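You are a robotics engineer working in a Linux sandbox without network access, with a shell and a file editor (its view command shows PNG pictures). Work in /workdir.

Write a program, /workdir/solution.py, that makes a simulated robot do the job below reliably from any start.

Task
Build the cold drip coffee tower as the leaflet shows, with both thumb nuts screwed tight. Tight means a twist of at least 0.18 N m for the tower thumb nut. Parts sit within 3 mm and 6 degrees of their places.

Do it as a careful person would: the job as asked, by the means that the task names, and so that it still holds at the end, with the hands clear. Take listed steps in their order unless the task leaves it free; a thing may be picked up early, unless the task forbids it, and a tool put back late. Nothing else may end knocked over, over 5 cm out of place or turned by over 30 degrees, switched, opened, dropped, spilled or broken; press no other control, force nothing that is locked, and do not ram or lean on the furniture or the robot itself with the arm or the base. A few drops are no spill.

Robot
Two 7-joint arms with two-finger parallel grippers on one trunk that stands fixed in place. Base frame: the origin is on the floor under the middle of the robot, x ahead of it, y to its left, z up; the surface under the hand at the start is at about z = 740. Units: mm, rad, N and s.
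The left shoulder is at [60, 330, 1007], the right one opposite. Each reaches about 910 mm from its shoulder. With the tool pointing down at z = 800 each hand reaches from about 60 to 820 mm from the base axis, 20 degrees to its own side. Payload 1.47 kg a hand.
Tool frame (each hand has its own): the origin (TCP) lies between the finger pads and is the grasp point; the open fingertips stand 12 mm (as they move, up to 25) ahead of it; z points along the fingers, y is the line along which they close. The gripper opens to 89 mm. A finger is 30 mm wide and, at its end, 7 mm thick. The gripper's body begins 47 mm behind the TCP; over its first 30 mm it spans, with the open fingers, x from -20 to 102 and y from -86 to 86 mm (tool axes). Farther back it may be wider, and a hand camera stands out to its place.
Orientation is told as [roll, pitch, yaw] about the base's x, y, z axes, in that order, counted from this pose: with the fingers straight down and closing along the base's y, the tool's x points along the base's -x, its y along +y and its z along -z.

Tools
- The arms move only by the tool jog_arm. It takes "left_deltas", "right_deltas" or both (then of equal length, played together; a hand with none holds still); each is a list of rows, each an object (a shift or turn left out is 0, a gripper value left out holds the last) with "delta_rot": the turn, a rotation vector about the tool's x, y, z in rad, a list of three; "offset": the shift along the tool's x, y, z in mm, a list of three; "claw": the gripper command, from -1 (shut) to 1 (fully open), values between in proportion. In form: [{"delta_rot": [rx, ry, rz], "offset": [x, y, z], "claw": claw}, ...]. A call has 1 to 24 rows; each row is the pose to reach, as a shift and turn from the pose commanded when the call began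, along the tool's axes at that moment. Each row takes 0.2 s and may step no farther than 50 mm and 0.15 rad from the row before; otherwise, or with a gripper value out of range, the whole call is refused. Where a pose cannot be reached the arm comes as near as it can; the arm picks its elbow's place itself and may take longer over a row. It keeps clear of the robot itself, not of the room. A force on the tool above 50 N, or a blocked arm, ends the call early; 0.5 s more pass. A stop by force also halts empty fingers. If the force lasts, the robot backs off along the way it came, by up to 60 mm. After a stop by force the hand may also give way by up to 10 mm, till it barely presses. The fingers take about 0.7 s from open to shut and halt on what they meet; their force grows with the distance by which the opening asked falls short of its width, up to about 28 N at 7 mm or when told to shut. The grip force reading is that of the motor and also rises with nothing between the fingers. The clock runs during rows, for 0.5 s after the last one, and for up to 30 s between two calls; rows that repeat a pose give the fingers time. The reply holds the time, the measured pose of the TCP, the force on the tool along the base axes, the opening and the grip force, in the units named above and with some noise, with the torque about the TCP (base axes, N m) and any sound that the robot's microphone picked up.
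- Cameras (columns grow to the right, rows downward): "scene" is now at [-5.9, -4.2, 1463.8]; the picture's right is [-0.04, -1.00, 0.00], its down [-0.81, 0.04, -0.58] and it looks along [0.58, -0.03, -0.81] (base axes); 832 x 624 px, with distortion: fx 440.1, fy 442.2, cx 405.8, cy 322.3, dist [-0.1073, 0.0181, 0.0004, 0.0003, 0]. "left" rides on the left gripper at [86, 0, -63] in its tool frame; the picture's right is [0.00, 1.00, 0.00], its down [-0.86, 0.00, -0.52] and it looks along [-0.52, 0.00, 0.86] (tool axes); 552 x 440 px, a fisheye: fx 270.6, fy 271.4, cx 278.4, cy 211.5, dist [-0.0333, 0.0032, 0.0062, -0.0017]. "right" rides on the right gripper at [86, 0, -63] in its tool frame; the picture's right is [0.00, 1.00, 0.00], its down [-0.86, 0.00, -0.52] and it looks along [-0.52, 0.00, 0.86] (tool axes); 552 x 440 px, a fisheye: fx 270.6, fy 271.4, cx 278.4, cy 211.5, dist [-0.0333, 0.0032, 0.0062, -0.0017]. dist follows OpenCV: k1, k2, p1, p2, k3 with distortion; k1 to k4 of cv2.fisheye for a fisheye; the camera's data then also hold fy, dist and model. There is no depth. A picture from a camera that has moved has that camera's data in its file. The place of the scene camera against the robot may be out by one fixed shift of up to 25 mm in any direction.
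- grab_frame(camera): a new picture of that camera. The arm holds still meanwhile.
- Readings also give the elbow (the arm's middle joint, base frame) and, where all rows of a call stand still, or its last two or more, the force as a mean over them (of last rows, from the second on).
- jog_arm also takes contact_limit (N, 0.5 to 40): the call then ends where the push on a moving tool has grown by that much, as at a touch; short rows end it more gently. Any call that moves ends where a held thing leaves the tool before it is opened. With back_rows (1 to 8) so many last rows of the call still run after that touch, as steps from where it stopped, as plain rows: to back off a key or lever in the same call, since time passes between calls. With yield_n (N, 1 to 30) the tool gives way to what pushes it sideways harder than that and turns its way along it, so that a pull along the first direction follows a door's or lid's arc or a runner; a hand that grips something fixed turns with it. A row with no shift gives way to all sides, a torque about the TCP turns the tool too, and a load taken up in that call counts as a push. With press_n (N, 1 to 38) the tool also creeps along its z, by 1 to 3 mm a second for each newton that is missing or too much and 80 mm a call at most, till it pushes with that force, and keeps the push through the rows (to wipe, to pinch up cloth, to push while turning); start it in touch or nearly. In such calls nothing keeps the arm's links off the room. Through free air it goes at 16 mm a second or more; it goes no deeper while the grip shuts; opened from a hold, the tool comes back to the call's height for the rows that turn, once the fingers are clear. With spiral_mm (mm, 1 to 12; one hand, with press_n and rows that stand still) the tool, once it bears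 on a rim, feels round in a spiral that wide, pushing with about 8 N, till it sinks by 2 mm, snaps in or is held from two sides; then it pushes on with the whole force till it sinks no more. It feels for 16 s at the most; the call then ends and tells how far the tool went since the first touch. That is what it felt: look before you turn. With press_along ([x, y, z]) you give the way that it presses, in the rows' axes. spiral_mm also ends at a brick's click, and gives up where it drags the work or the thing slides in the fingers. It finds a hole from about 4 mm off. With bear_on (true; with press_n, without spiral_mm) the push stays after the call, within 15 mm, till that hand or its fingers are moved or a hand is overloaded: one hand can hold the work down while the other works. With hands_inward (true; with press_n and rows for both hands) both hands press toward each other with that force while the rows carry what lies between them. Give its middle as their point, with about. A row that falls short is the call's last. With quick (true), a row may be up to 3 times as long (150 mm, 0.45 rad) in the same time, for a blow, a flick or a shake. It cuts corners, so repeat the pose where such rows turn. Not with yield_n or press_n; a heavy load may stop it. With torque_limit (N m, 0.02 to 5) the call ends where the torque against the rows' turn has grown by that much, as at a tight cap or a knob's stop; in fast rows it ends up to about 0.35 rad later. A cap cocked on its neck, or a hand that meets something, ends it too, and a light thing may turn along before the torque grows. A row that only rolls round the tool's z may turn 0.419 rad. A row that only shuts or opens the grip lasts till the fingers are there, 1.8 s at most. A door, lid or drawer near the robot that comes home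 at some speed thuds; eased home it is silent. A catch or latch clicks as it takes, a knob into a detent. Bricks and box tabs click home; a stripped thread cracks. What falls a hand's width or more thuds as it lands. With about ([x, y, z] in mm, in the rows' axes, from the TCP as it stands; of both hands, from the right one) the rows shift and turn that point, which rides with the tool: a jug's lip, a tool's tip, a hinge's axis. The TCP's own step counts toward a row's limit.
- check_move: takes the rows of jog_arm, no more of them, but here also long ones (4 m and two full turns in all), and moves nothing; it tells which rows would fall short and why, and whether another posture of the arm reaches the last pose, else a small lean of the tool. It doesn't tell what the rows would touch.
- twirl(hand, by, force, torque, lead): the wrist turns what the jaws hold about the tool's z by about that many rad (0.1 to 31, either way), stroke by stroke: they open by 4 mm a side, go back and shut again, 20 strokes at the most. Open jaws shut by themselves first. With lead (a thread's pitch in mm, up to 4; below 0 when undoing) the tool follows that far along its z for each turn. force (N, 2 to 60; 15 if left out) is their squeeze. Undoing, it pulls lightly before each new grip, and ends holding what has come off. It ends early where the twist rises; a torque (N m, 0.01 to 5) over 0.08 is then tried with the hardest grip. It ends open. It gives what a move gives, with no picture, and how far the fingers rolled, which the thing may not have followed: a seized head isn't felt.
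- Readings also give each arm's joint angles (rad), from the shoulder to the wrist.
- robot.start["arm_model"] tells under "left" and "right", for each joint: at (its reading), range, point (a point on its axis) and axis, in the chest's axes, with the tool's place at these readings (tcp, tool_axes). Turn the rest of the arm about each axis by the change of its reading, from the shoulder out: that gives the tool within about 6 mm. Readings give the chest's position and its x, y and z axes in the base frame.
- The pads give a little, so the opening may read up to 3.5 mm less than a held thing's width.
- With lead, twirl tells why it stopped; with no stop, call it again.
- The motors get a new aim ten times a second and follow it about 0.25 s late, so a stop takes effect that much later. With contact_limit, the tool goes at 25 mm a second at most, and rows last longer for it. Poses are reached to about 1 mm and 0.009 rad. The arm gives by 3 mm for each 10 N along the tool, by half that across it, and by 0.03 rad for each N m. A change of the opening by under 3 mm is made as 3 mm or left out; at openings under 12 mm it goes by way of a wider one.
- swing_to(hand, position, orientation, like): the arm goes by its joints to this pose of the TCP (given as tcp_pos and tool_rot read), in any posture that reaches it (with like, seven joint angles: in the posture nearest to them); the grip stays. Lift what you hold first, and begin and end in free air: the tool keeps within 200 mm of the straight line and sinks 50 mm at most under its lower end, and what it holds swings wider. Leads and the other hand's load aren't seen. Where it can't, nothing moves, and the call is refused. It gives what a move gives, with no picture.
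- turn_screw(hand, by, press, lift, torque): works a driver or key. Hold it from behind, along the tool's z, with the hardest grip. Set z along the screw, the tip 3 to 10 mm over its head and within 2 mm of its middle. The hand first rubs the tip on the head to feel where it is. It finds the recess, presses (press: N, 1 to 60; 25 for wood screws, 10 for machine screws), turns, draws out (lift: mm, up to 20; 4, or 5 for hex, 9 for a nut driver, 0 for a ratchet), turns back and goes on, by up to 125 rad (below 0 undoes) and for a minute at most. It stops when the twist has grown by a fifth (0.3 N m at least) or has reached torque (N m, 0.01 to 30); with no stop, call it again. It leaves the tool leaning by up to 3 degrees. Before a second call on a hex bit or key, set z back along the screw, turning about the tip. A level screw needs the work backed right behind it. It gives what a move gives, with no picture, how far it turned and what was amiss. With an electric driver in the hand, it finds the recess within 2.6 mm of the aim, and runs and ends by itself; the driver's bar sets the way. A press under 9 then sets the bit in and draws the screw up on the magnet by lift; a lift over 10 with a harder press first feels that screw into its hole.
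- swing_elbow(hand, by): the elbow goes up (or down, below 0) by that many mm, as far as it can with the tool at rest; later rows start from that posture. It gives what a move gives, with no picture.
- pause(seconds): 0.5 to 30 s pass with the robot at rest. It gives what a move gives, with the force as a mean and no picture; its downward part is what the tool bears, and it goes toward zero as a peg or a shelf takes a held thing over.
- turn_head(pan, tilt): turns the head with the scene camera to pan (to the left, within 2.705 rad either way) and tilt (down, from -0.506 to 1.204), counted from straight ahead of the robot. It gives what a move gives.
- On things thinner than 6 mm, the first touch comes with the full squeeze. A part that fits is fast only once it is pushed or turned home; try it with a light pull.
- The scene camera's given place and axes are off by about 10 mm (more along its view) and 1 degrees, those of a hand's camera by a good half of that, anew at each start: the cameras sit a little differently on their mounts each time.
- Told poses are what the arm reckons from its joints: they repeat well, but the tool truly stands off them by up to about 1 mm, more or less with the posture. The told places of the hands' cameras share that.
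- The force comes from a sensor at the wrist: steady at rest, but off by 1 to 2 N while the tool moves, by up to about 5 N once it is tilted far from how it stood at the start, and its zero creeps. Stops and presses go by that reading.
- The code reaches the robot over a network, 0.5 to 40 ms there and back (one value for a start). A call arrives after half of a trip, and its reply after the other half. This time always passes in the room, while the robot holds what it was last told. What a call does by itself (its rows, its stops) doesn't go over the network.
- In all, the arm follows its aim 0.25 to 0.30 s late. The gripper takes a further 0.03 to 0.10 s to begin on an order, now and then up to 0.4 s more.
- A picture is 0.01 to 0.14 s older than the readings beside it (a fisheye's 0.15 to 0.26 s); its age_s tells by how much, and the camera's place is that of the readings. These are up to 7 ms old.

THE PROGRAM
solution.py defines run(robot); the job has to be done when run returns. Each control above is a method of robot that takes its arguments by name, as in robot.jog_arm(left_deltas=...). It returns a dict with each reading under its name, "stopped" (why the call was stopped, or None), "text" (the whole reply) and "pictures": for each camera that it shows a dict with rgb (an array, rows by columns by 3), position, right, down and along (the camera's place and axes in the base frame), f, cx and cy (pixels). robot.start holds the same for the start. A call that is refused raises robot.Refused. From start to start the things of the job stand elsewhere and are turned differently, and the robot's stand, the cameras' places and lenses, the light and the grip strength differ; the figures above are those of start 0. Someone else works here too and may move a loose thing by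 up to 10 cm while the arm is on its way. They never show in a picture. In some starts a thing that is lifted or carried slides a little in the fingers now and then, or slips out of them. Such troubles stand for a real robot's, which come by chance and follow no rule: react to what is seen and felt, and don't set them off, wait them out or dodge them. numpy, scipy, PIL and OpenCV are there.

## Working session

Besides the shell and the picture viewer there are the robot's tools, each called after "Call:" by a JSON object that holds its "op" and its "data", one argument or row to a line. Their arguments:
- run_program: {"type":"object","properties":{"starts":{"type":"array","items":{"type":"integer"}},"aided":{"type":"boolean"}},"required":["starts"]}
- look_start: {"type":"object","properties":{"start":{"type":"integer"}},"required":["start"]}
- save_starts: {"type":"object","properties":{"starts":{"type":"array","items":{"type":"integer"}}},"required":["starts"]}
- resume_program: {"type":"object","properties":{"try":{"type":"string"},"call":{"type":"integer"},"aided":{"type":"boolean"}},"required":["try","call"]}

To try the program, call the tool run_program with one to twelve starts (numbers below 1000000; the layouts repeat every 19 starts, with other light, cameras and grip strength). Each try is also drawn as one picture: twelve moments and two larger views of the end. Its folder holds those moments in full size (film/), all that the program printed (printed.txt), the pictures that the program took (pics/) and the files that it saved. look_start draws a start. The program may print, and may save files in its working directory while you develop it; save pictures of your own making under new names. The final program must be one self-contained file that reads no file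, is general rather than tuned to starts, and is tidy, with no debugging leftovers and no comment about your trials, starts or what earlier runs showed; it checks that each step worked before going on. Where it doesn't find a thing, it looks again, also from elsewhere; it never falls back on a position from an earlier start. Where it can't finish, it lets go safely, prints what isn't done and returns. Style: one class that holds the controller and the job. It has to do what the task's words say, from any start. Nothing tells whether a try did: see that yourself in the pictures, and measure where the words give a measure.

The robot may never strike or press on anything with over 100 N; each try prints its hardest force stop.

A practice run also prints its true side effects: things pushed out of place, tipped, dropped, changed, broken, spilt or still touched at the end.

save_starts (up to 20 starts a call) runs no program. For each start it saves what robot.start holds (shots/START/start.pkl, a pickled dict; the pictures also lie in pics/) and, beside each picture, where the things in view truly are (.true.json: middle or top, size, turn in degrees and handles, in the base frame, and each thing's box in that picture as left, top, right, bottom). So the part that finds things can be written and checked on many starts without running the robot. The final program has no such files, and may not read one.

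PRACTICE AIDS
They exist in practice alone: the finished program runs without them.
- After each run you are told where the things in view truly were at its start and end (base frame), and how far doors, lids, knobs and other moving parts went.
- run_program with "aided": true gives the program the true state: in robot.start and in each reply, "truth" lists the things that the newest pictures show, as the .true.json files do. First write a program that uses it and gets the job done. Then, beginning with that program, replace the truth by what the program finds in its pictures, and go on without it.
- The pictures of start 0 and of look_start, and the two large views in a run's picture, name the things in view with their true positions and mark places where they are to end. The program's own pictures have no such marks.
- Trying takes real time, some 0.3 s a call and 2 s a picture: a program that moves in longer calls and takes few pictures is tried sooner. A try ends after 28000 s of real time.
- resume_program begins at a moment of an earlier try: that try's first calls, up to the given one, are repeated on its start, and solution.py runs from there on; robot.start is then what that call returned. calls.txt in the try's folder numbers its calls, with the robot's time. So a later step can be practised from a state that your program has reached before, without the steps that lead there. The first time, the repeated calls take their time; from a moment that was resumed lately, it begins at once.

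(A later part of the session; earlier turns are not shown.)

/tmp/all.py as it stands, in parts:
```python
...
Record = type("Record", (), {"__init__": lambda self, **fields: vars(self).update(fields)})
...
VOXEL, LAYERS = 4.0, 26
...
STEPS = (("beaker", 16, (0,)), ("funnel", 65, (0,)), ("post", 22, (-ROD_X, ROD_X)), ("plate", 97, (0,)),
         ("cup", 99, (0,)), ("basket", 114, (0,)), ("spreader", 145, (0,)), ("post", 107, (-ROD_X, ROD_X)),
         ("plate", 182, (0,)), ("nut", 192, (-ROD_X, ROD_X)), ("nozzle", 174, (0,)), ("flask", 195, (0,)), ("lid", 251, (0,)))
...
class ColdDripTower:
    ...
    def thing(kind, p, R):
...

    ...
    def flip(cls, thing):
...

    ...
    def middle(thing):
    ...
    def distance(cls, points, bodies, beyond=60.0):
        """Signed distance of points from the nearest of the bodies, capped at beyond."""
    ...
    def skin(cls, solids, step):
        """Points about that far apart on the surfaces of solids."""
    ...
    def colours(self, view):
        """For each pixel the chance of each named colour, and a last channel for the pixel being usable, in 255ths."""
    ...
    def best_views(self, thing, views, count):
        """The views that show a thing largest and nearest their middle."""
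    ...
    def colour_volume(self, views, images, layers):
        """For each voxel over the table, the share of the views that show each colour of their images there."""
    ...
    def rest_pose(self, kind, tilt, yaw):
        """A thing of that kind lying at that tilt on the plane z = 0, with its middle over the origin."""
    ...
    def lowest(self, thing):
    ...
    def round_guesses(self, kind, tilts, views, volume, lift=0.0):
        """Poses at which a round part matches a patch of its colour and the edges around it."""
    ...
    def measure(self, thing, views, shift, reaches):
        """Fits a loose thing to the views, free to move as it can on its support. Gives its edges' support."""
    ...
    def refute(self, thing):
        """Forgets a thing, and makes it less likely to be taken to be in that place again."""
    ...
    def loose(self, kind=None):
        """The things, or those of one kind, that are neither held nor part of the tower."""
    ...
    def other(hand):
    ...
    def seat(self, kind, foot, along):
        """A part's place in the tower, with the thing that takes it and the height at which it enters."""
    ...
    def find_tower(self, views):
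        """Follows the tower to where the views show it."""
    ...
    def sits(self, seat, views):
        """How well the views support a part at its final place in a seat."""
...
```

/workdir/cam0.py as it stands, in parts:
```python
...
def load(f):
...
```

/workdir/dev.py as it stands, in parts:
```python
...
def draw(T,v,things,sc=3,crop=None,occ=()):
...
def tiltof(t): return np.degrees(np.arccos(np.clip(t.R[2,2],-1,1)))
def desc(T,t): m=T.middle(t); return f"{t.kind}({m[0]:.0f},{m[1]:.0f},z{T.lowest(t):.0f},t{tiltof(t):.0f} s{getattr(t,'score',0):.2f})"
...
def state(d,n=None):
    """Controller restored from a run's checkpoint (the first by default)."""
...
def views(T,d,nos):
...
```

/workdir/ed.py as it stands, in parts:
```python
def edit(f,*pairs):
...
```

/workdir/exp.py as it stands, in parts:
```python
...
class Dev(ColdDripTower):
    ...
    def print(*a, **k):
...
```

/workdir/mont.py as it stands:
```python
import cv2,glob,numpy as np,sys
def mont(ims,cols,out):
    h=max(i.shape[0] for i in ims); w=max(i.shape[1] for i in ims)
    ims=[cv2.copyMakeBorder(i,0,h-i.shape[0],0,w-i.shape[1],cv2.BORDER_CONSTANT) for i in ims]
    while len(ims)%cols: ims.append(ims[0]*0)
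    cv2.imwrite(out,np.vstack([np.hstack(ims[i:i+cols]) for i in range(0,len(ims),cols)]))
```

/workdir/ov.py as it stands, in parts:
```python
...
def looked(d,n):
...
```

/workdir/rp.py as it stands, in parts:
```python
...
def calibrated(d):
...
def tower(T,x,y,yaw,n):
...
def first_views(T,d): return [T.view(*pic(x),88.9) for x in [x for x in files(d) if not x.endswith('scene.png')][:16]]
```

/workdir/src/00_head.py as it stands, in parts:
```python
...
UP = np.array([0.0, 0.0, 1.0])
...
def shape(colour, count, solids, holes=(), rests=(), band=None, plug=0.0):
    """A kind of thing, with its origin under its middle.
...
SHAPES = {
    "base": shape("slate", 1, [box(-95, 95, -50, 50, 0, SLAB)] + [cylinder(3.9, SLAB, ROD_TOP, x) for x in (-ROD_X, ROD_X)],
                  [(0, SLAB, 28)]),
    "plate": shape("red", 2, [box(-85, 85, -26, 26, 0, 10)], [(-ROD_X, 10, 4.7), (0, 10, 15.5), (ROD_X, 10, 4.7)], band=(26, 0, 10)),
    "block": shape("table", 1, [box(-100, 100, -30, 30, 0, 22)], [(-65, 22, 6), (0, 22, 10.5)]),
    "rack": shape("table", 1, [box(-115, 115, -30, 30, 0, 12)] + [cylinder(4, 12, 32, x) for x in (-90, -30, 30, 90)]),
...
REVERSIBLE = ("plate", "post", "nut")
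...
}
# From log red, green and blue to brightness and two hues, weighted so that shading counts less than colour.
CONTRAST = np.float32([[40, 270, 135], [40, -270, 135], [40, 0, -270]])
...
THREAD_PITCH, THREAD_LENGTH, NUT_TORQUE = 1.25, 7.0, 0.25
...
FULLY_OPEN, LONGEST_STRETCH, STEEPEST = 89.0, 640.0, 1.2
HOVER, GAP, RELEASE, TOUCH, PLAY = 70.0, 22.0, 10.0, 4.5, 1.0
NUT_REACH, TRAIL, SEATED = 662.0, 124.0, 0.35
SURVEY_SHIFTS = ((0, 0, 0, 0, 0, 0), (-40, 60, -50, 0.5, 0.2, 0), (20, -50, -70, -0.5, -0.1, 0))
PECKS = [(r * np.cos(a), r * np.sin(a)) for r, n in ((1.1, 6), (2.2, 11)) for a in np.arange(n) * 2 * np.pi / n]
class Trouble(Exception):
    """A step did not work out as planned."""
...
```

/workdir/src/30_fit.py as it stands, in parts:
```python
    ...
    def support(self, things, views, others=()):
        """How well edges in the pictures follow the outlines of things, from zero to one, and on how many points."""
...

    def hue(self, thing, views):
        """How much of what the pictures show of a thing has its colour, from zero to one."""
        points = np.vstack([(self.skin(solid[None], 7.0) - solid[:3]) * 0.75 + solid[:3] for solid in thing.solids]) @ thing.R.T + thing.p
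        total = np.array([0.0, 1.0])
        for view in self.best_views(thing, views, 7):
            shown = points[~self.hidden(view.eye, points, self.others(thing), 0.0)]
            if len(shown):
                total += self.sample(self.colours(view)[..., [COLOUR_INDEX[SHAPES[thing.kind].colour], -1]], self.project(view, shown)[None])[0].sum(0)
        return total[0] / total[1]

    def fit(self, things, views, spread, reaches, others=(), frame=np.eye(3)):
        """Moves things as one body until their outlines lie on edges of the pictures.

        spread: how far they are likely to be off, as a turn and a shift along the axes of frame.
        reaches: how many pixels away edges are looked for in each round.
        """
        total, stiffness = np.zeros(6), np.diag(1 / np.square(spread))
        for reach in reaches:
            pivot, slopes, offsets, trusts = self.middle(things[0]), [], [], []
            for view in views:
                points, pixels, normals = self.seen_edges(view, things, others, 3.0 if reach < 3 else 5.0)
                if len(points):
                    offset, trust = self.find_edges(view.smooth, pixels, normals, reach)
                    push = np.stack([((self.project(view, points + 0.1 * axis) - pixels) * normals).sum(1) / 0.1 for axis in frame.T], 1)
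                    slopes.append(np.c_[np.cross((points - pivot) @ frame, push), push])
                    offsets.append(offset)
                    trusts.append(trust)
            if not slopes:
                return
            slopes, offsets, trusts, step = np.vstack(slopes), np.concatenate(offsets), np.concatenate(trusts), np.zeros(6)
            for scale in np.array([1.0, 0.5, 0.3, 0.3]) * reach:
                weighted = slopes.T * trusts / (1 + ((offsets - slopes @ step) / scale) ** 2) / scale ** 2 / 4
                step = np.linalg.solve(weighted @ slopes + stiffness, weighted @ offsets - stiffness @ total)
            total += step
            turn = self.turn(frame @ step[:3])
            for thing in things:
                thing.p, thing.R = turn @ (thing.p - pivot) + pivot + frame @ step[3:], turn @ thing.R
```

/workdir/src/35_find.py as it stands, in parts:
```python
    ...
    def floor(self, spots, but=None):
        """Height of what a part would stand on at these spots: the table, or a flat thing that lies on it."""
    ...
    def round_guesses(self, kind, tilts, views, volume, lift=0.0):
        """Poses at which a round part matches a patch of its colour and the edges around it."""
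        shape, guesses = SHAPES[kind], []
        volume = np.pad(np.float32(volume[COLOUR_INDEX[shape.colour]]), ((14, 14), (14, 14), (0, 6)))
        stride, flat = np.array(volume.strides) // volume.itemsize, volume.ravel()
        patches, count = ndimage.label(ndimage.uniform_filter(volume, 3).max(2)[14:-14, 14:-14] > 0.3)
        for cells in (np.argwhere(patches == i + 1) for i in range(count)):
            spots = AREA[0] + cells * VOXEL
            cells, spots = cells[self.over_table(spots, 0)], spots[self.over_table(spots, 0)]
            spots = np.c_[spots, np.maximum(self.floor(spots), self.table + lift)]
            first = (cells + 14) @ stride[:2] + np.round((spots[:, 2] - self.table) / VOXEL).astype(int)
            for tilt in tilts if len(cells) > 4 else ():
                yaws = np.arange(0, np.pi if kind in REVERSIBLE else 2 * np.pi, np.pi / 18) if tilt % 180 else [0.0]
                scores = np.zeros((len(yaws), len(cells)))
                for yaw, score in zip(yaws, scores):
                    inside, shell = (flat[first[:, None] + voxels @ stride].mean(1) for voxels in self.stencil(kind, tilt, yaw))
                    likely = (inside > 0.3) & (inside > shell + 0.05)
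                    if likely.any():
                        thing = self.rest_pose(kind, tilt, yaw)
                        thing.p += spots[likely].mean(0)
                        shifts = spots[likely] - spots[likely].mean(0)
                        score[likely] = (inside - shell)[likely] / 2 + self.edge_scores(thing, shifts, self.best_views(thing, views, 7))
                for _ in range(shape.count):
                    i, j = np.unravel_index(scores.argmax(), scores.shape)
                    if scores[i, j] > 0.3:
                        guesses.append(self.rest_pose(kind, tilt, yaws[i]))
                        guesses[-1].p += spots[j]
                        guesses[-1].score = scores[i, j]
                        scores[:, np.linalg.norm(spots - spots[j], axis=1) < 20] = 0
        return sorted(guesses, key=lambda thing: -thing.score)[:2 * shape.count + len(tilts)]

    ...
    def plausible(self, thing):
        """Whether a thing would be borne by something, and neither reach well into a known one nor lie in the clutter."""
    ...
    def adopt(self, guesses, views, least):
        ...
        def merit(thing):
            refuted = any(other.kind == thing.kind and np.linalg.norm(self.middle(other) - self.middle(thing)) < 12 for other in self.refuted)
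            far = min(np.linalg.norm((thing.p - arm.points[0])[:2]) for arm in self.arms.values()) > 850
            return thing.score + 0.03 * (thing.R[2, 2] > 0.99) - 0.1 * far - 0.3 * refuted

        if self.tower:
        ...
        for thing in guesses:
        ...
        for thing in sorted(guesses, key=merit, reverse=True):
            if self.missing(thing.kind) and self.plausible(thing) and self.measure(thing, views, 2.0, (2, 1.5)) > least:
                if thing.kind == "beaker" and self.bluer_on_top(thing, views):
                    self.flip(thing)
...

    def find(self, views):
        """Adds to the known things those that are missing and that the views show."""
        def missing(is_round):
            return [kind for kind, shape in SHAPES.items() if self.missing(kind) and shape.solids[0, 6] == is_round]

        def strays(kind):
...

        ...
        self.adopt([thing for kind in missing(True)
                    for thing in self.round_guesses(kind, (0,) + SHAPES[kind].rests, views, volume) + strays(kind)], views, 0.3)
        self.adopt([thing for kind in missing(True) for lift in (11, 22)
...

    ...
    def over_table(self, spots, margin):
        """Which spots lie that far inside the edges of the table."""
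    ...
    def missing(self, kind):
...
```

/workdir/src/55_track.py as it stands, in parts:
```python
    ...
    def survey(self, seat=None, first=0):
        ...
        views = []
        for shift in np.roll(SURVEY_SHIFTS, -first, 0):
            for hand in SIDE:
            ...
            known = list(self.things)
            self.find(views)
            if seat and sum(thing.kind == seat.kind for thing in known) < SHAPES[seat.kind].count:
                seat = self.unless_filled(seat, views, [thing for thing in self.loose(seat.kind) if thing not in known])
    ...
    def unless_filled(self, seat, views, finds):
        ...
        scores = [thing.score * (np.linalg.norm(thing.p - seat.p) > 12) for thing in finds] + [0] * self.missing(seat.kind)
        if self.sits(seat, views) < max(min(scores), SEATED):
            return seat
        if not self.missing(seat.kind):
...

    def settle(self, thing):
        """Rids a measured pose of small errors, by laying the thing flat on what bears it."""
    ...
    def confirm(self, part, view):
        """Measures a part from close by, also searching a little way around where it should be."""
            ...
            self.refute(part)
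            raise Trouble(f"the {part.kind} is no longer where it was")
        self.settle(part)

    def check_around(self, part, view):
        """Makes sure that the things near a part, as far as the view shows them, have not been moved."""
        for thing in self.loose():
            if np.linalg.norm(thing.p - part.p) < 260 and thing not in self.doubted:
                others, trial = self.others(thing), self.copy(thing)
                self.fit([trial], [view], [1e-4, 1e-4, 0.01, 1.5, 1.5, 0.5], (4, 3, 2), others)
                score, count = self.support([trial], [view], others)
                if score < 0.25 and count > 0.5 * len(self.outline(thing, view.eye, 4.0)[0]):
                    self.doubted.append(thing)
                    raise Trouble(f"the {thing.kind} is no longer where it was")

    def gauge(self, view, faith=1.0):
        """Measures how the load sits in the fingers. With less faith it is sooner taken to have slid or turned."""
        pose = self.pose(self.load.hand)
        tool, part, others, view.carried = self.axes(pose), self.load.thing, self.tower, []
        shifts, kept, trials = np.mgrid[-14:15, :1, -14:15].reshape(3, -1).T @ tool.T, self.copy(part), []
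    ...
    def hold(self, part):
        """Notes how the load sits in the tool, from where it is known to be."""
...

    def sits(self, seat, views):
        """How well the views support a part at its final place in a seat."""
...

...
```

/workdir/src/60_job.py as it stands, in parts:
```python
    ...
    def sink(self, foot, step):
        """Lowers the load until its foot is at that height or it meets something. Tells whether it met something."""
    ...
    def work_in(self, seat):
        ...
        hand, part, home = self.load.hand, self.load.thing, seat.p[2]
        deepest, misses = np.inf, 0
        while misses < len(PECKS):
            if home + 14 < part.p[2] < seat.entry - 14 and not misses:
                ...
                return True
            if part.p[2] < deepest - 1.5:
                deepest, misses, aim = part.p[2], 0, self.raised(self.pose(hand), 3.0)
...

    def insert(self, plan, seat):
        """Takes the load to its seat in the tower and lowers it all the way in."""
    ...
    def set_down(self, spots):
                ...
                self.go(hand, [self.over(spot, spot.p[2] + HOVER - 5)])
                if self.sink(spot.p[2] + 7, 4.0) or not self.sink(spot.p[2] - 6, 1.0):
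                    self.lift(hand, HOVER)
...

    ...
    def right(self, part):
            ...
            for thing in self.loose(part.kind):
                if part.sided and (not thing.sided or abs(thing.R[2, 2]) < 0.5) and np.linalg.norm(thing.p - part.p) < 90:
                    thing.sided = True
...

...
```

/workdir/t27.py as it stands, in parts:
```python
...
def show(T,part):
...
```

```bash
cd /workdir && export OMP_NUM_THREADS=1; cat > r7.py <<'E'
from rp import *
d='runs/026_start109'; T=calibrated(d); V=first_views(T,d)
st=pickle.load(open('/tmp/g/026_start109.pkl','rb')); T.things=[Record(**t) for t in st['things']]; T.top=st['top']
vol=T.colour_volume(V,[T.colours(v) for v in V],LAYERS)
for tilt in (0,40,64,90,180):
    G=T.round_guesses('nozzle',[tilt],V,vol); print(tilt,[desc(T,g) for g in G],[round(T.measure(g,V,4.0,(4,3,2)),2) for g in G])
best=[]
for yaw in np.arange(0,6.28,0.2):
    t=T.rest_pose('nozzle',90,yaw); t.p+=[501,-83,740]; t.score=T.measure(t,V,4.0,(6,4,3,2)); best.append(t)
best.sort(key=lambda t:-t.score); print([desc(T,t)+f' y{T.yaw(t):.2f}' for t in best[:4]])
t=best[0]; mont([draw(T,v,[t],5,200) for v in T.best_views(t,V,7)],4,'pics/m.png')
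E
python r7.py; cat /tmp/c1_0.txt /tmp/c1_1.txt | wc -l
```

```text
0 ['nozzle(504,-84,z740,t0 s0.72)', 'nozzle(344,104,z740,t0 s0.52)', 'nozzle(460,244,z740,t0 s0.49)'] [np.float64(0.22), np.float64(0.17), np.float64(0.19)]
40 ['nozzle(508,-80,z740,t40 s0.79)', 'nozzle(340,96,z740,t40 s0.64)', 'nozzle(468,244,z740,t40 s0.53)'] [np.float64(0.23), np.float64(0.18), np.float64(0.19)]
64 ['nozzle(508,-76,z740,t64 s0.71)', 'nozzle(336,92,z740,t64 s0.59)', 'nozzle(456,244,z740,t64 s0.49)'] [np.float64(0.23), np.float64(0.2), np.float64(0.19)]
90 ['nozzle(500,-84,z740,t90 s0.61)', 'nozzle(336,100,z740,t90 s0.52)', 'nozzle(464,252,z740,t90 s0.44)'] [np.float64(0.36), np.float64(0.14), np.float64(0.2)]
180 ['nozzle(340,100,z740,t180 s0.78)', 'nozzle(504,-84,z740,t180 s0.72)', 'nozzle(460,244,z740,t180 s0.67)'] [np.float64(0.17), np.float64(0.23), np.float64(0.18)]
['nozzle(501,-82,z740,t90 s0.36) y-3.04', 'nozzle(501,-82,z740,t90 s0.36) y-2.81', 'nozzle(501,-82,z740,t90 s0.36) y2.61', 'nozzle(501,-82,z740,t90 s0.36) y2.06']
14
```

View /workdir/pics/m.png

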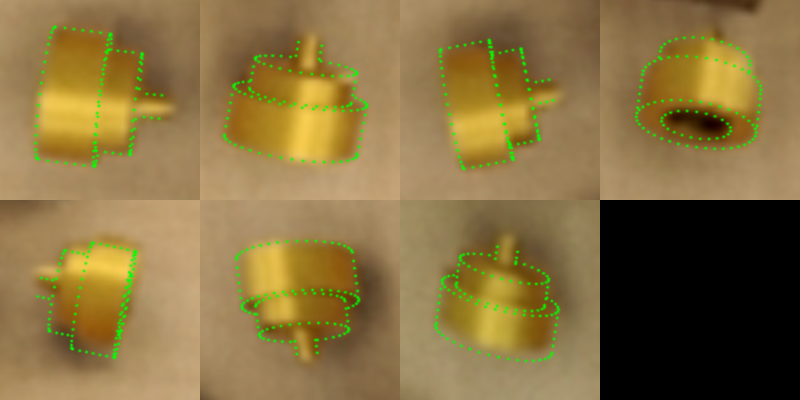

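```bash
cd /workdir && cp -r src src_bak10 && cat > /tmp/e1.py <<'E'
import sys; sys.path.insert(0,'/workdir')
from ed import edit
edit('src/35_find.py',
("""            cells, spots = cells[self.over_table(spots, 0)], spots[self.over_table(spots, 0)]
            spots = np.c_[spots, np.maximum(self.floor(spots), self.table + lift)]
""","""            spots = np.c_[spots, np.maximum(self.floor(spots), self.table + lift)]
            vacant = self.over_table(spots, 0) & (self.distance(spots + 10 * UP, self.things, 10.0) > 6)
            cells, spots = cells[vacant], spots[vacant]
"""),
("[:2 * shape.count + len(tilts)]","[:2 * (shape.count + len(tilts))]"),
("""            refuted = any(other.kind == thing.kind and np.linalg.norm(self.middle(other) - self.middle(thing)) < 12 for other in self.refuted)
""","""            refuted = [other for other in self.refuted if other.kind == thing.kind and np.linalg.norm(self.middle(other) - self.middle(thing)) < 30]
            same = any(np.linalg.norm(other.p - thing.p) < 12 and other.R[:, 2] @ thing.R[:, 2] > 0.9 for other in refuted)
"""),
("- 0.1 * far - 0.3 * refuted","- 0.1 * far - 0.2 * bool(refuted) - 0.1 * same"),
("""            if self.missing(thing.kind) and self.plausible(thing) and self.measure(thing, views, 2.0, (2, 1.5)) > least:
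""","""            if (self.missing(thing.kind) and self.plausible(thing) and self.measure(thing, views, 2.0, (2, 1.5)) > least
                    and self.coloured(thing, views)):
"""),
("""    def find(self, views):
        \"\"\"Adds to the known things those that are missing and that the views show.\"\"\"
""","""    def find(self, views, leniency=0.0):
        \"\"\"Adds to the known things those that are missing and that the views show.\"\"\"
"""),
("strays(kind)], views, 0.3)","strays(kind)], views, 0.3 - leniency)"),
)
edit('src/30_fit.py',
("""    def fit(self, things""","""    def coloured(self, thing, views):
        \"\"\"Whether a thing shows its colour in the views. Greys shade into each other, and flat things may be covered.\"\"\"
        return self.hue(thing, views) > (0.55 if SHAPES[thing.kind].colour in VIVID and thing.solids[0, 6] else 0.25)

    def fit(self, things"""))
edit('src/00_head.py',("# From log red, green","VIVID = (\"red\", \"brass\", \"amber\", \"blue\", \"white\")\n# From log red, green"))
edit('src/55_track.py',
("for shift in np.roll(SURVEY_SHIFTS, -first, 0):","for shift, leniency in zip(np.roll(SURVEY_SHIFTS, -first, 0), (0.0, 0.0, 0.07)):"),
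("self.find(views)\n","self.find(views, leniency)\n"))
edit('src/60_job.py',
("if part.sided and (not thing.sided or abs(thing.R[2, 2]) < 0.5) and np.linalg.norm(thing.p - part.p) < 90:",
 "if part.sided and part.kind in (\"nut\", \"beaker\") and (not thing.sided or abs(thing.R[2, 2]) < 0.5) and np.linalg.norm(thing.p - part.p) < 90:"))
E
python /tmp/e1.py; cat ed.py; cat /tmp/c1_0.txt /tmp/c1_1.txt | wc -l
```

```text
def edit(f,*pairs):
    f='/workdir/'+f; s=open(f).read()
    for a,b in pairs:
        if isinstance(a,tuple):
            i=s.index(a[0]); a=s[i:s.index(a[1],i)] if a[1] else s[i:]
        assert s.count(a)==1,(f,s.count(a),a[:70])
        s=s.replace(a,b)
    open(f,'w').write(s)
16
```

```bash
cd /workdir && export OMP_NUM_THREADS=1; cat > c4.py <<'E'
from dev import *
import re
steps=[(k,f,a) for k,f,P in STEPS for a in P]
def surveys(d):
    L=open(d+'/log.txt').read().split('\n')
    for i,l in enumerate(L):
        if l.startswith('== survey'):
            n=int(l.split()[-1]); nos=[]
            for m in L[i+1:]:
                if m.startswith('truth') or m.startswith('=='): break
                r=re.search(r'pic \w+ no\.(\d+)',m)
                if r: nos.append(int(r.group(1)))
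            if os.path.exists(f'{d}/state_{n}.pkl') and len(nos)>=12: yield n,nos[:16]
def probe(T,seat,V):
    part=T.thing(seat.kind,np.r_[seat.p[:2],T.table+seat.foot],seat.R)
    return f'{seat.kind} s{T.sits(seat,V):.2f} h{T.hue(part,V):.2f}'
if __name__=='__main__':
  for d in sorted(glob.glob('runs/02[01345]_*')):
    if not os.path.exists(d+'/log.txt'): continue
    seen=set()
    for n,nos in surveys(d):
        T=state(d,n); k=len(T.tower)-1
        if k<1 or k>=len(steps) or k in seen: continue
        seen.add(k); V=views(T,d,nos); T.find_tower(V)
        out=probe(T,T.seat(*steps[k]),V); pres=[]
        for j in (k-1,k-2):
            if j<0: break
            T.things.remove(T.tower.pop())
            if j==k-1 or steps[j+1][0] in ('post','nut'): pres.append(probe(T,T.seat(*steps[j]),V))
        print(d[5:],n,'next:',out,'| present:',*pres,flush=True)
E
timeout 560 python c4.py 2>&1 | tee /tmp/c4.txt | cut -c5-
```

```text
start15 173 next: post s0.06 h0.11 | present: funnel s0.68 h0.98
start15 319 next: basket s0.18 h0.00 | present: cup s0.46 h0.74
start18 341 next: plate s0.15 h0.20 | present: post s0.58 h1.00 post s0.57 h1.00
start2 91 next: funnel s0.00 h0.00 | present: beaker s0.51 h0.10
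start2 494 next: flask s0.14 h0.00 | present: nozzle s0.63 h0.83
start6 297 next: plate s0.10 h0.26 | present: post s0.55 h0.97 post s0.46 h0.99
start6 475 next: flask s0.06 h0.00 | present: nozzle s0.62 h0.85
start8 371 next: nozzle s0.11 h0.00 | present: nut s0.28 h0.69 nut s0.32 h0.68
start9 196 next: basket s0.30 h0.00 | present: cup s0.49 h0.68
start9 251 next: spreader s0.29 h0.56 | present: basket s0.41 h0.04
start1 237 next: cup s0.08 h0.03 | present: plate s0.73 h0.93
start1 397 next: plate s0.12 h0.18 | present: post s0.67 h0.99 post s0.60 h0.99
start1 493 next: nut s0.11 h0.06 | present: nut s0.28 h0.66 plate s0.71 h0.86
start10 139 next: post s0.00 h0.12 | present: funnel s0.67 h0.97
start10 386 next: post s0.07 h0.44 | present: post s0.63 h1.00 spreader s0.68 h0.61
start12 145 next: plate s0.09 h0.15 | present: post s0.47 h0.98 post s0.42 h0.96
start12 465 next: flask s0.00 h0.00 | present: nozzle s0.56 h0.81
start14 145 next: plate s0.09 h0.15 | present: post s0.53 h0.99 post s0.56 h0.98
start14 266 next: spreader s0.37 h0.13 | present: basket s0.68 h0.69
start14 496 next: lid s0.23 h0.01 | present: flask s0.57 h0.87
start17 167 next: cup s0.07 h0.03 | present: plate s0.54 h0.93
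start17 276 next: post s0.07 h0.67 | present: spreader s0.50 h0.70
start17 384 next: post s0.05 h0.66 | present: post s0.44 h1.00 spreader s0.55 h0.72
start18 170 next: funnel s0.25 h0.02 | present: beaker s0.47 h0.07
start4 247 next: basket s0.00 h0.00 | present: cup s0.36 h0.64
start4 360 next: post s0.08 h0.64 | present: post s0.45 h1.00 spreader s0.50 h0.58
start4 503 next: nozzle s0.11 h0.01 | present: nut s0.00 h0.64 nut s0.26 h0.59
start6 146 next: post s0.07 h0.09 | present: post s0.53 h0.99 funnel s0.61 h0.98
start6 429 next: nut s0.11 h0.08 | present: nut s0.27 h0.73 plate s0.52 h0.87
start8 215 next: cup s0.07 h0.04 | present: plate s0.55 h0.93
start8 435 next: nut s0.12 h0.07 | present: plate s0.65 h0.93
start19 387 next: plate s0.12 h0.26 | present: post s0.47 h1.00 post s0.44 h0.99
start19 609 next: nozzle s0.13 h0.00 | present: nut s0.51 h0.76 nut s0.56 h0.92
start30 71 next: funnel s0.42 h0.00 | present: beaker s0.57 h0.04
start30 349 next: post s0.09 h0.55 | present: post s0.46 h0.97 spreader s0.63 h0.80
start31 259 next: post s0.51 h0.99 | present: spreader s0.51 h0.71
start31 355 next: nut s0.14 h0.05 | present: plate s0.52 h0.93
start33 411 next: flask s0.10 h0.00 | present: nozzle s0.56 h0.83
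start34 606 next: nozzle s0.14 h0.00 | present: nut s0.67 h0.84 nut s0.59 h0.90
start35 423 next: nut s0.11 h0.05 | present: nut s0.66 h0.84 plate s0.67 h0.89
start36 186 next: plate s0.12 h0.20 | present: post s0.60 h0.98 post s0.52 h0.99
start36 393 next: plate s0.12 h0.37 | present: post s0.44 h0.99 post s0.45 h1.00
start36 467 next: nut s0.17 h0.05 | present: plate s0.57 h0.94
start36 551 next: nut s0.14 h0.06 | present: nut s0.61 h0.79 plate s0.59 h0.89
start37 321 next: plate s0.15 h0.20 | present: post s0.52 h0.98 post s0.63 h1.00
start37 411 next: nut s0.13 h0.05 | present: plate s0.54 h0.93
start21 146 next: plate s0.08 h0.14 | present: post s0.59 h0.96 post s0.56 h0.99
start21 452 next: nut s0.12 h0.07 | present: nut s0.67 h0.88 plate s0.69 h0.89
start23 145 next: plate s0.13 h0.21 | present: post s0.56 h0.99 post s0.58 h0.98
start26 289 next: post s0.08 h0.67 | present: post s0.37 h1.00 spreader s0.56 h0.64
start26 399 next: nut s0.13 h0.05 | present: plate s0.59 h0.95
start27 380 next: nozzle s0.12 h0.00 | present: nut s0.50 h0.84 nut s0.40 h0.82
start29 201 next: plate s0.08 h0.10 | present: post s0.48 h0.99 post s0.52 h0.95
start47 90 next: post s0.00 h0.07 | present: funnel s0.67 h0.96
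start53 229 next: plate s0.12 h0.12 | present: post s0.62 h0.99 post s0.57 h0.99
start56 65 next: funnel s0.00 h0.00 | present: beaker s0.42 h0.09
start56 307 next: spreader s0.35 h0.12 | present: basket s0.61 h0.53
start56 420 next: plate s0.10 h0.21 | present: post s0.51 h1.00 post s0.55 h0.99
start39 400 next: nut s0.11 h0.06 | present: nut s0.68 h0.87 plate s0.66 h0.86
start41 205 next: funnel s0.00 h0.00 | present: beaker s0.44 h0.28
start41 443 next: basket s0.20 h0.00 | present: cup s0.44 h0.51
start41 710 next: nozzle s0.13 h0.00 | present: nut s0.56 h0.86 nut s0.56 h0.81
start42 317 next: post s0.10 h0.63 | present: post s0.47 h1.00 spreader s0.61 h0.65
start42 442 next: nut s0.12 h0.05 | present: nut s0.64 h0.82 plate s0.62 h0.86
start43 256 next: plate s0.09 h0.15 | present: post s0.62 h0.98 post s0.50 h0.99
start46 193 next: basket s0.20 h0.01 | present: cup s0.48 h0.56
start46 407 next: nozzle s0.10 h0.00 | present: nut s0.59 h0.86 nut s0.50 h0.87
start46 506 next: lid s0.47 h0.99 | present: flask s0.31 h0.62
start49 174 next: cup s0.09 h0.04 | present: plate s0.66 h0.92
start49 418 next: post s0.08 h0.52 | present: post s0.54 h0.96 spreader s0.57 h0.72
start51 214 next: spreader s0.40 h0.18 | present: basket s0.61 h0.62
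start52 145 next: plate s0.09 h0.14 | present: post s0.48 h0.99 post s0.46 h0.98
start52 497 next: flask s0.47 h0.83 | present: nozzle s0.28 h0.01
start54 301 next: spreader s0.41 h0.15 | present: basket s0.60 h0.63
start75 214 next: cup s0.09 h0.04 | present: plate s0.58 h0.92
start75 372 next: plate s0.13 h0.21 | present: post s0.50 h0.99 post s0.55 h1.00
```

```bash
cd /workdir && export OMP_NUM_THREADS=1; cat > /tmp/e2.py <<'E'
import sys; sys.path.insert(0,'/workdir')
from ed import edit
edit('src/30_fit.py',(("    def coloured(self","    def fit(self, things"),""),
(("    def hue(self","        total = np.array([0.0, 1.0])"),'''    def coloured(self, thing, views):
        """Whether enough of what the pictures show of a thing has its colour."""
        return self.hue(thing, views) >= PURITY.get(SHAPES[thing.kind].colour, 0.3)

    def hue(self, thing, views):
        """How much of what the pictures show of a thing has its colour, from zero to one."""
        points = np.vstack([(self.skin(solid[None], 7.0) - solid[:3]) * 0.75 + solid[:3] for solid in thing.solids]) @ thing.R.T + thing.p
'''))
edit('src/00_head.py',("VIVID = (\"red\", \"brass\", \"amber\", \"blue\", \"white\")\n",
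"# The least share of a thing that shows its colour, where that is not 0.3. Glass takes the colour of what is behind it.\nPURITY = {\"red\": 0.5, \"brass\": 0.5, \"white\": 0.5, \"glass\": 0.0}\n"))
edit('src/55_track.py',
("        if self.sits(seat, views) < max(min(scores), SEATED):\n","        if self.sits(seat, views) < max(min(scores), SEATED) or not self.coloured(self.seated(seat), views):\n"),
(("    def sits(self, seat, views):",None),'''    def seated(self, seat):
        """A part at its final place in a seat."""
        return self.thing(seat.kind, np.r_[seat.p[:2], self.table + seat.foot], seat.R)

    def sits(self, seat, views):
        """How well the views support a part at its final place in a seat."""
        part, home = self.seated(seat), self.seated(seat).p
        views = self.best_views(part, views, 7)
        self.fit([part], views, [0.02, 0.02, 0.01, 1.5, 1.5, 1.5], (5, 3, 2), self.tower)
        return self.support([part], views, self.tower)[0] * (np.linalg.norm(part.p - home) < 3.0 and part.R[2, 2] > np.cos(0.1))

    def record(self, seat):
        """Enters the part of a seat as built in."""
        self.tower.append(self.seated(seat))
        self.things.append(self.tower[-1])

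'''))
edit('src/60_job.py',
(("        deepest, misses = np.inf, 0\n","            if part.p[2] < deepest - 1.5:"),'''        deepest, misses, bottom = np.inf, 0, home - (THREAD_LENGTH - 1 if part.kind == "nut" else OVERREACH)
        while misses < len(PECKS):
            if home + 14 < part.p[2] < seat.entry - 14 and not misses:
                met = self.sink(home + 7, 4.0)
            else:
                met = self.sink(max(bottom, part.p[2] - 21), 1.0)
            if not met and part.p[2] < bottom + 2:
                if part.kind == "nut":
                    self.flip(part)
                    self.hold(part)
                    part.sided = True
                    raise Trouble("the nut does not take the thread this way up")
                raise Trouble(f"nothing bears the {part.kind} in its seat")
            inside = part.p[2] < seat.entry - 3
            if met and inside and part.p[2] < home + (3.0 if misses > 1 else 1.8):
                return True
'''),
("not self.sink(spot.p[2] - 6, 1.0)","not self.sink(spot.p[2] - OVERREACH, 1.0)"))
edit('src/00_head.py',("HOVER, GAP, RELEASE, TOUCH, PLAY = 70.0, 22.0, 10.0, 4.5, 1.0","HOVER, GAP, RELEASE, TOUCH, PLAY, OVERREACH = 70.0, 22.0, 10.0, 4.5, 1.0, 11.0"))
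E
python /tmp/e2.py
cat > c5.py <<'E'
from ov import *
import re
def hovers(d):
    L=open(d+'/log.txt').read().split('\n'); n=None; kind=None
    for i,l in enumerate(L):
        m=re.search(r'pic \w+ no\.(\d+)',l)
        if m: n=int(m.group(1))
        if l.startswith('  confirm') and not L[i-1].startswith('  confirm'): yield n,l.split()[1].split('[')[0]
def reversed_poses(T,part):
    out=[]
    for pivot in (SHAPES[part.kind].height/2, part.solids[part.solids[:,3].argmax(),2]):
        t=T.thing(part.kind,part.p+2*pivot*part.R[:,2],part.R*[-1,1,-1]); t.p[2]+=T.lowest(part)-T.lowest(t); out.append(t)
    return out
if __name__=='__main__':
  res={}
  for d in sorted(glob.glob('runs/02[2345]_*')):
    for n,kind in hovers(d):
        if kind in REVERSIBLE or kind=='beaker': continue
        st=pickle.load(open(f'{d}/look_{n}.pkl','rb'))
        T,v,_=looked(d,n); T.load=None; part=min(T.loose(kind),key=lambda t:np.linalg.norm(T.middle(t)-v.fingers.p))
        if tiltof(part)<5 and int(d[5:8])<25: continue
        try: T.confirm(part,v)
        except Trouble: continue
        s=T.measure(part,[v],2.0,(2,1.5)); T.things.remove(part)
        f=max(T.measure(t,[v],4.0,(8,5,3,2)) for t in reversed_poses(T,part))
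        res.setdefault((kind,tiltof(part)>5),[]).append(round(float(s-f),2))
        if s-f<0.04: print(d[5:],n,desc(T,part),round(s,2),round(f,2),flush=True)
  for k in sorted(res): print(k,sorted(res[k]))
E
timeout 560 python c5.py
```

```text
022_start12 55 basket(436,-337,z740,t180 s0.47) 0.37 0.39
022_start9 36 flask(360,-20,z739,t91 s0.45) 0.37 0.37
023_start33 79 nozzle(499,-84,z740,t88 s0.37) 0.44 0.4
023_start33 83 flask(496,-204,z740,t90 s0.46) 0.43 0.43
025_start49 94 cup(575,-21,z740,t89 s0.46) 0.46 0.43
('basket', np.False_) [0.15, 0.19, 0.2, 0.24, 0.25, 0.28, 0.31, 0.33, 0.39, 0.42, 0.44, 0.47, 0.53]
('basket', np.True_) [-0.02, 0.06, 0.07, 0.07, 0.15]
('cup', np.False_) [0.09, 0.11, 0.15, 0.15, 0.15, 0.15, 0.18, 0.19, 0.19, 0.2, 0.2, 0.2, 0.23]
('cup', np.True_) [0.03, 0.24]
('flask', np.False_) [0.28, 0.29, 0.29, 0.3, 0.3, 0.31, 0.32, 0.32, 0.33, 0.33, 0.34, 0.37, 0.38, 0.39, 0.4]
('flask', np.True_) [0.0, -0.0, 0.05, 0.06, 0.06, 0.15, 0.17, 0.2, 0.3, 0.32]
('funnel', np.False_) [0.53, 0.53, 0.53, 0.54, 0.55, 0.55, 0.55, 0.56, 0.57, 0.57, 0.61, 0.61, 0.62, 0.63]
('funnel', np.True_) [0.06, 0.09, 0.12, 0.14, 0.15, 0.16, 0.16, 0.16, 0.17, 0.19, 0.25]
('lid', np.False_) [0.15, 0.21, 0.23, 0.28, 0.31, 0.33, 0.33, 0.34, 0.35, 0.35, 0.38, 0.39]
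('nozzle', np.False_) [0.2, 0.26, 0.29, 0.31, 0.32, 0.33, 0.35, 0.36, 0.37, 0.39, 0.39, 0.39, 0.4, 0.42, 0.42]
('nozzle', np.True_) [0.04, 0.07, 0.09, 0.13, 0.15, 0.16, 0.26, 0.28, 0.28, 0.31, 0.34]
('spreader', np.False_) [0.1, 0.14, 0.17, 0.22, 0.23, 0.34, 0.35, 0.39, 0.39, 0.45, 0.48, 0.52, 0.53, 0.58]
```

```bash
cd /workdir && export OMP_NUM_THREADS=1; cat > /tmp/e3.py <<'E'
import sys; sys.path.insert(0,'/workdir')
from ed import edit
edit('src/55_track.py',
("""            raise Trouble(f"the {part.kind} is no longer where it was")
        self.settle(part)
""","""            raise Trouble(f"the {part.kind} is no longer where it was")
        self.settle(part)
        if part.kind not in REVERSIBLE + ("beaker",) and self.looks_reversed(part, view):
            self.refute(part)
            raise Trouble(f"the {part.kind} is the other way round")

    def looks_reversed(self, part, view):
        \"\"\"Whether the view speaks for a part being turned end over end, about its middle or about its widest wall.\"\"\"
        p, R, ground, scores = part.p, part.R, self.lowest(part), []
        for pivot in (SHAPES[part.kind].height / 2, part.solids[part.solids[:, 3].argmax(), 2]):
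            part.p, part.R = p + 2 * pivot * R[:, 2], R * [-1, 1, -1]
            part.p[2] += ground - self.lowest(part)
            scores.append(self.measure(part, [view], 4.0, (8, 5, 3, 2)))
        part.p, part.R = p, R
        score = self.measure(part, [view], 2.0, (2, 1.5))
        part.p, part.R = p, R
        return max(scores) > score + 0.06
"""))
E
python /tmp/e3.py; timeout 570 python c2.py 0 3; cat /tmp/c1_0.txt /tmp/c1_1.txt | wc -l
```

```text
023_start19 50 spreader [-0.6  0.3  0.2] t0.0 s0.27 [-1.8  0.5  1.3] t0.2 s0.38
023_start19 144 nozzle [0.2 0.6 0.2] t0.0 s0.36 [-0.2  0.8  3.7] t7.7 s0.50
023_start28 76 post [ 0.7 -0.8  0.1] t0.1 s0.41 [ 1.6 -0.9  2.2] t0.2 s0.66
023_start28 104 lid [-0.6  0.6  0.2] t0.0 s0.33 [-2.8  0.3  1.1] t3.9 s0.46
023_start35 44 post [ 1.1 -0.   4.8] t1.0 s0.74 [1.8 0.1 2.4] t1.0 s0.75
024_start21 55 plate [1.3 0.3 4.2] t3.7 s0.75 [1.3 0.3 4.2] t3.7 s0.75
024_start21 88 nut [-0.7  0.1 -0.4] t0.0 s0.32 [-2.9  0.2  0.6] t3.0 s0.53
024_start24 101 nut [-1.8 -0.2  0.6] t2.0 s0.52 [-0.5  0.1 -0.1] t0.0 s0.37
024_start29 89 plate [ 1.1 -0.5  6. ] t5.3 s0.75 [ 1.1 -0.5  6. ] t5.3 s0.75
024_start47 67 spreader [0.1 0.6 0.4] t0.0 s0.27 [-2.8  0.4  3.2] t2.9 s0.42
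024_start47 105 lid [0.6 0.  0.1] t0.1 s0.32 [-1.9  0.5  1.6] t6.5 s0.50
024_start47 106 lid [0.2 0.3 0.1] t0.0 s0.35 [0.5 0.5 1.8] t3.4 s0.47
025_start54 83 spreader [ 0.2 -0.2  1.1] t0.0 s0.28 [-0.5  0.1  2.3] t0.5 s0.49
025_start54 125 lid [-0.7  0.3  0.1] t0.0 s0.35 [-2.6  0.3 -0.8] t6.3 s0.51
45
```

```bash
cd /workdir && ls runs/024_start47/pics | head -8; show(){ echo "--- $1 $2"; awk -v n="no.$2\$" '$0 ~ n {f=1} f{print; c++} c>26{exit}' runs/$1/log.txt | grep -v "fit_tower\|  #" | cut -c1-110 | head -${3:-9}; }; show 023_start19 50; show 023_start19 144; show 023_start28 104; show 024_start21 88; show 024_start47 67; show 024_start47 105 14; show 025_start54 125
```

```text
000_left.json
000_left.png
000_right.json
000_right.png
000_scene.json
000_scene.png
007_left.json
007_left.png
--- 023_start19 50
  gauge spreader[507.6 -45.  977.2]t0.0 s0.27 n47
  gauge spreader[508.2 -45.8 977.9]t2.5 s0.37 n49
  load [ 0.1  0.5 31.2] change [ 0.3  0.5 -0.5]
  seat [509.1 -47.8 885. ] yaw 1.478
  gauge spreader[508.6 -48.7 898.3]t0.1 s0.38 n50
  gauge spreader[505.8 -46.5 895.4]t4.3 s0.42 n48
  load [ 0.5  0.7 31. ] change [ 0.4  0.2 -0.2]
  seat [509.2 -47.6 885. ] yaw 1.477
  sink to 879.0 -> [510.2 -47.3 885.6] True
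--- 023_start19 144
  gauge nozzle[ 370.8 -231.7  828.5]t90.2 s0.35 n64
  gauge nozzle[ 368.7 -230.   825.9]t84.0 s0.44 n77
  load [11.3  0.6 10. ] change [0.2 0.6 0.2]
  sink to 766.0 -> [ 371.4 -231.5  765.6] False
  sink to 753.0 -> [ 371.5 -231.6  759.6] True
== survey 667
--- 023_start28 104
  gauge lid[ 438.6 -158.5 1018.1]t0.2 s0.33 n68
  gauge lid[ 436.7 -158.1 1015.9]t1.4 s0.40 n67
  load [-0.3  0.6 40.7] change [-0.6  0.6  0.1]
  seat [ 439.6 -159.1  991. ] yaw 0.588
  gauge lid[ 439.7 -159.8 1004.3]t0.3 s0.34 n72
  gauge lid[ 438.7 -159.5 1001.7]t0.9 s0.34 n67
  load [-0.5  0.7 40.1] change [-0.2  0.1 -0.6]
  seat [ 439.6 -159.2  991. ] yaw 0.586
  sink to 985.0 -> [ 439.9 -159.1  991.3] True
--- 024_start21 88
  gauge nut[ 530.  -219.7  964.5]t0.2 s0.32 n34
  gauge nut[ 527.2 -222.2  961.1]t0.4 s0.46 n34
  load [-0.8  0.1 28. ] change [-0.7  0.1 -0.4]
  seat [ 529.7 -218.1  939. ] yaw 0.270
  gauge nut[ 529.2 -218.   951.8]t0.1 s0.41 n33
  gauge nut[ 525.7 -220.8  946.8]t0.3 s0.50 n35
  load [-1.1  0.3 28. ] change [-0.3  0.2 -0.1]
  seat [ 529.7 -218.2  939. ] yaw 0.269
  sink to 933.0 -> [ 529.7 -218.   942.4] True
--- 024_start47 67
  gauge spreader[ 438.8 -155.8  942.4]t0.2 s0.27 n47
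  gauge spreader[ 439.  -155.9  942.1]t2.5 s0.38 n47
  load [-0.3  0.7 32.3] change [0.2 0.7 0.7]
  seat [ 439.7 -155.3  885. ] yaw 0.545
  gauge spreader[ 439.1 -155.9  898.9]t0.3 s0.36 n47
  gauge spreader[ 439.8 -155.6  897.4]t21.8 s0.31 n47
  load [-0.3  0.8 32. ] change [-0.   0.1 -0.2]
  seat [ 439.7 -155.4  885. ] yaw 0.550
  sink to 879.0 -> [ 440.5 -155.2  884.8] True
--- 024_start47 105
  gauge lid[ 440.2 -157.  1020.7]t0.4 s0.32 n61
  gauge lid[ 437.3 -156.6 1014.7]t1.4 s0.37 n58
  load [ 0.6  0.  40.2] change [0.6 0.  0.1]
  seat [ 439.8 -155.6  991. ] yaw 0.545
  gauge lid[ 439.8 -156.2 1003.8]t0.1 s0.35 n61
  gauge lid[ 436.5 -155.2  997.7]t2.4 s0.41 n57
  load [ 0.7  0.4 40.4] change [0.1 0.3 0.2]
  seat [ 439.9 -155.7  991. ] yaw 0.544
  sink to 985.0 -> [ 440.8 -155.4  993.7] True
  sink to 985.0 -> [ 440.7 -155.4  993.8] True
  sink to 985.0 -> [ 440.8 -155.3  993.6] True
  sink to 985.0 -> [ 441.4 -155.1  993.6] True
  centre [ 441.4 -155.1  993.6] -> [ 440.3 -154.8  994.2] axis [ 439.5 -155.2  740. ]
--- 025_start54 125
  gauge lid[ 564.3   62.1 1019.3]t0.0 s0.35 n62
  gauge lid[ 562.5   61.7 1018.6]t3.8 s0.42 n65
  load [-1.3  0.3 40.8] change [-0.7  0.3  0.1]
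  seat [565.1  63.7 991. ] yaw 2.975
  gauge lid[ 564.5   63.  1005. ]t0.2 s0.40 n63
  gauge lid[ 562.    62.1 1002.1]t3.4 s0.41 n65
  load [-1.8  0.4 40.4] change [-0.5  0.1 -0.4]
  seat [565.2  63.7 991. ] yaw 2.975
  sink to 985.0 -> [565.6  63.8 991.1] True
```

```bash
cd /workdir && sed -n '/def gauge/,/def hold/p' src_bak9/55_track.py; cat r3.py r6.py; sed -n '/def outline/,$p' src/10_geom.py | tail -12; cat /tmp/c1_0.txt /tmp/c1_1.txt | wc -l
```

```text
    def gauge(self, view, faith=1.0):
        """Measures how the load sits in the fingers. With less faith it is sooner taken to have slid or turned."""
        pose = self.pose(self.load.hand)
        tool, part, others, view.carried = self.axes(pose), self.load.thing, self.tower, []
        shifts = np.mgrid[-14:15, :1, -14:15].reshape(3, -1).T @ tool.T
        slid = []
        for angle in np.linspace(-0.4, 0.4, 17):
            turn, grip = self.turn(tool[:, 1] * angle), pose[:3] + 15 * tool[:, 2]
            trial = self.thing(part.kind, turn @ (part.p - grip) + grip, turn @ part.R)
            scores = self.edge_scores(trial, shifts, [view])
            trial.p, trial.score = trial.p + shifts[scores.argmax()], scores.max()
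            slid.append(trial)
        kept, slid = self.copy(part), max(slid, key=lambda trial: trial.score)
        self.fit([kept], [view], [0.004, 0.004, 0.004, 1.0, 0.5, 0.7], (4, 3, 2, 1.5), others, tool)
        self.fit([slid], [view], [0.004, 0.04, 0.004, 1.0, 0.5, 1.0], (4, 3, 2, 1.5), others, tool)
        kept.score, slid.score = self.support([kept], [view], others)[0], self.support([slid], [view], others)[0]
        change = np.linalg.norm(self.middle(slid) - self.middle(kept)) + 40 * np.linalg.norm(slid.R[:, 2] - kept.R[:, 2])
        best = slid if slid.score - kept.score > faith * (0.1 if kept.score < 0.3 else 0.08 + 0.02 * change) else kept
        if best.score < 0.25:
            raise Trouble(f"the {part.kind} does not sit in the fingers as it should")
        part.p, part.R, view.carried = best.p, best.R, [best]
        self.hold(part)

    def hold(self, part):
from rp import *
d='runs/026_start109'; T=calibrated(d); tower(T,451,74,85,14); print(T.mount)
ims=[]
v=one(T,d,603,72)
best=[]
for yaw in np.arange(0,6.28,0.1):
    t=T.rest_pose('flask',90,yaw); t.p+=[496,-204,740]; t.score=T.measure(t,[v],4.0,(8,5,3,2)); best.append(t)
t=max(best,key=lambda t:t.score); print(desc(T,t),t.R[:,2]); ims.append(draw(T,v,[t],3,600))
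pose=at(T,v); pick=T.raised(pose,-HOVER); p,R=(t.p-pick[:3])@T.axes(pick),T.axes(pick).T@t.R; print('grasp',p,R[:,2])
T.things.append(t); T.load=Record(hand='left',thing=t,p=p,R=R,width=54)
for n in (609,650):
    v=one(T,d,n,54); pose=at(T,v); T.note({}); ims.append(draw(T,v,[t],3,600))
    tool=T.axes(pose); res=[]
    for a in np.linspace(-0.5,0.5,21):
        best=None
        for dx in range(-12,13,4):
          for dz in range(-12,13,4):
            turn,grip=T.turn(tool[:,1]*a),pose[:3]+15*tool[:,2]
            tr=T.thing('flask',turn@(t.p-grip)+grip+tool@[dx,0,dz],turn@t.R)
            T.fit([tr],[v],[0.004,0.02,0.004,2,0.5,2],(5,3,2,1.5),T.tower,tool); tr.score,tr.n=T.support([tr],[v],T.tower)
            if best is None or tr.score>best.score: best=tr
        res.append(best); print(n,round(a,2),desc(T,best),best.n,(T.middle(best)-T.middle(t))@tool)
    ims.append(draw(T,v,[max(res,key=lambda r:r.score)],3,600))
mont(ims,3,'pics/m.png')
from rp import *
d='runs/026_start109'; T=calibrated(d); tower(T,451,74,85,8)
v=one(T,d,339,38); pose=at(T,v); t=T.thing('post',[341,506,740],np.eye(3)); T.things.append(t); T.confirm(t,v); print(t.p)
pick=np.r_[t.p[:2],pose[2]-HOVER,pose[3:]]; p,R=(t.p-pick[:3])@T.axes(pick),T.axes(pick).T@t.R; print('grasp',p,R[:,2])
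T.load=Record(hand='left',thing=t,p=p,R=R,width=20)
sup=T.support
def s(th,V,o=()):
    r=sup(th,V,o); print('   ',(th[0].p-pose[:3])@T.axes(pose),(T.axes(pose).T@th[0].R)[:,2],np.round(r[0],2),r[1]); return r
T.support=s; ims=[]
for n in (348,350,362,368,376,382):
    v=one(T,d,n,19.5); pose=at(T,v); T.note({}); 
    if n==348: ims.append(draw(T,v,[t],4,560))
    T.gauge(v); print(n,T.load.p,T.load.R[:,2]); ims.append(draw(T,v,[t],4,560))
mont(ims[:3],3,'pics/m.png')
        for centre, direction, half in lines:
            n = max(1, int(2 * half / step))
            points.append(centre + np.outer((np.arange(n) + 0.5) / n * 2 - 1, direction) * max(half - 1.5, 0))
            tangents.append(np.tile(direction, (n, 1)))
        for x, z, radius in rims:
            a = np.linspace(0, 2 * np.pi, max(12, int(2 * np.pi * radius / step)), endpoint=False)
            points.append(np.c_[x + radius * np.cos(a), radius * np.sin(a), np.full(len(a), z)])
            tangents.append(np.c_[-np.sin(a), np.cos(a), 0 * a])
        points, tangents = np.vstack(points) @ thing.R.T + thing.p, np.vstack(tangents) @ thing.R.T
        shown = ~cls.hidden(eye, points, [thing], -0.2)
        return points[shown], tangents[shown]

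47
```

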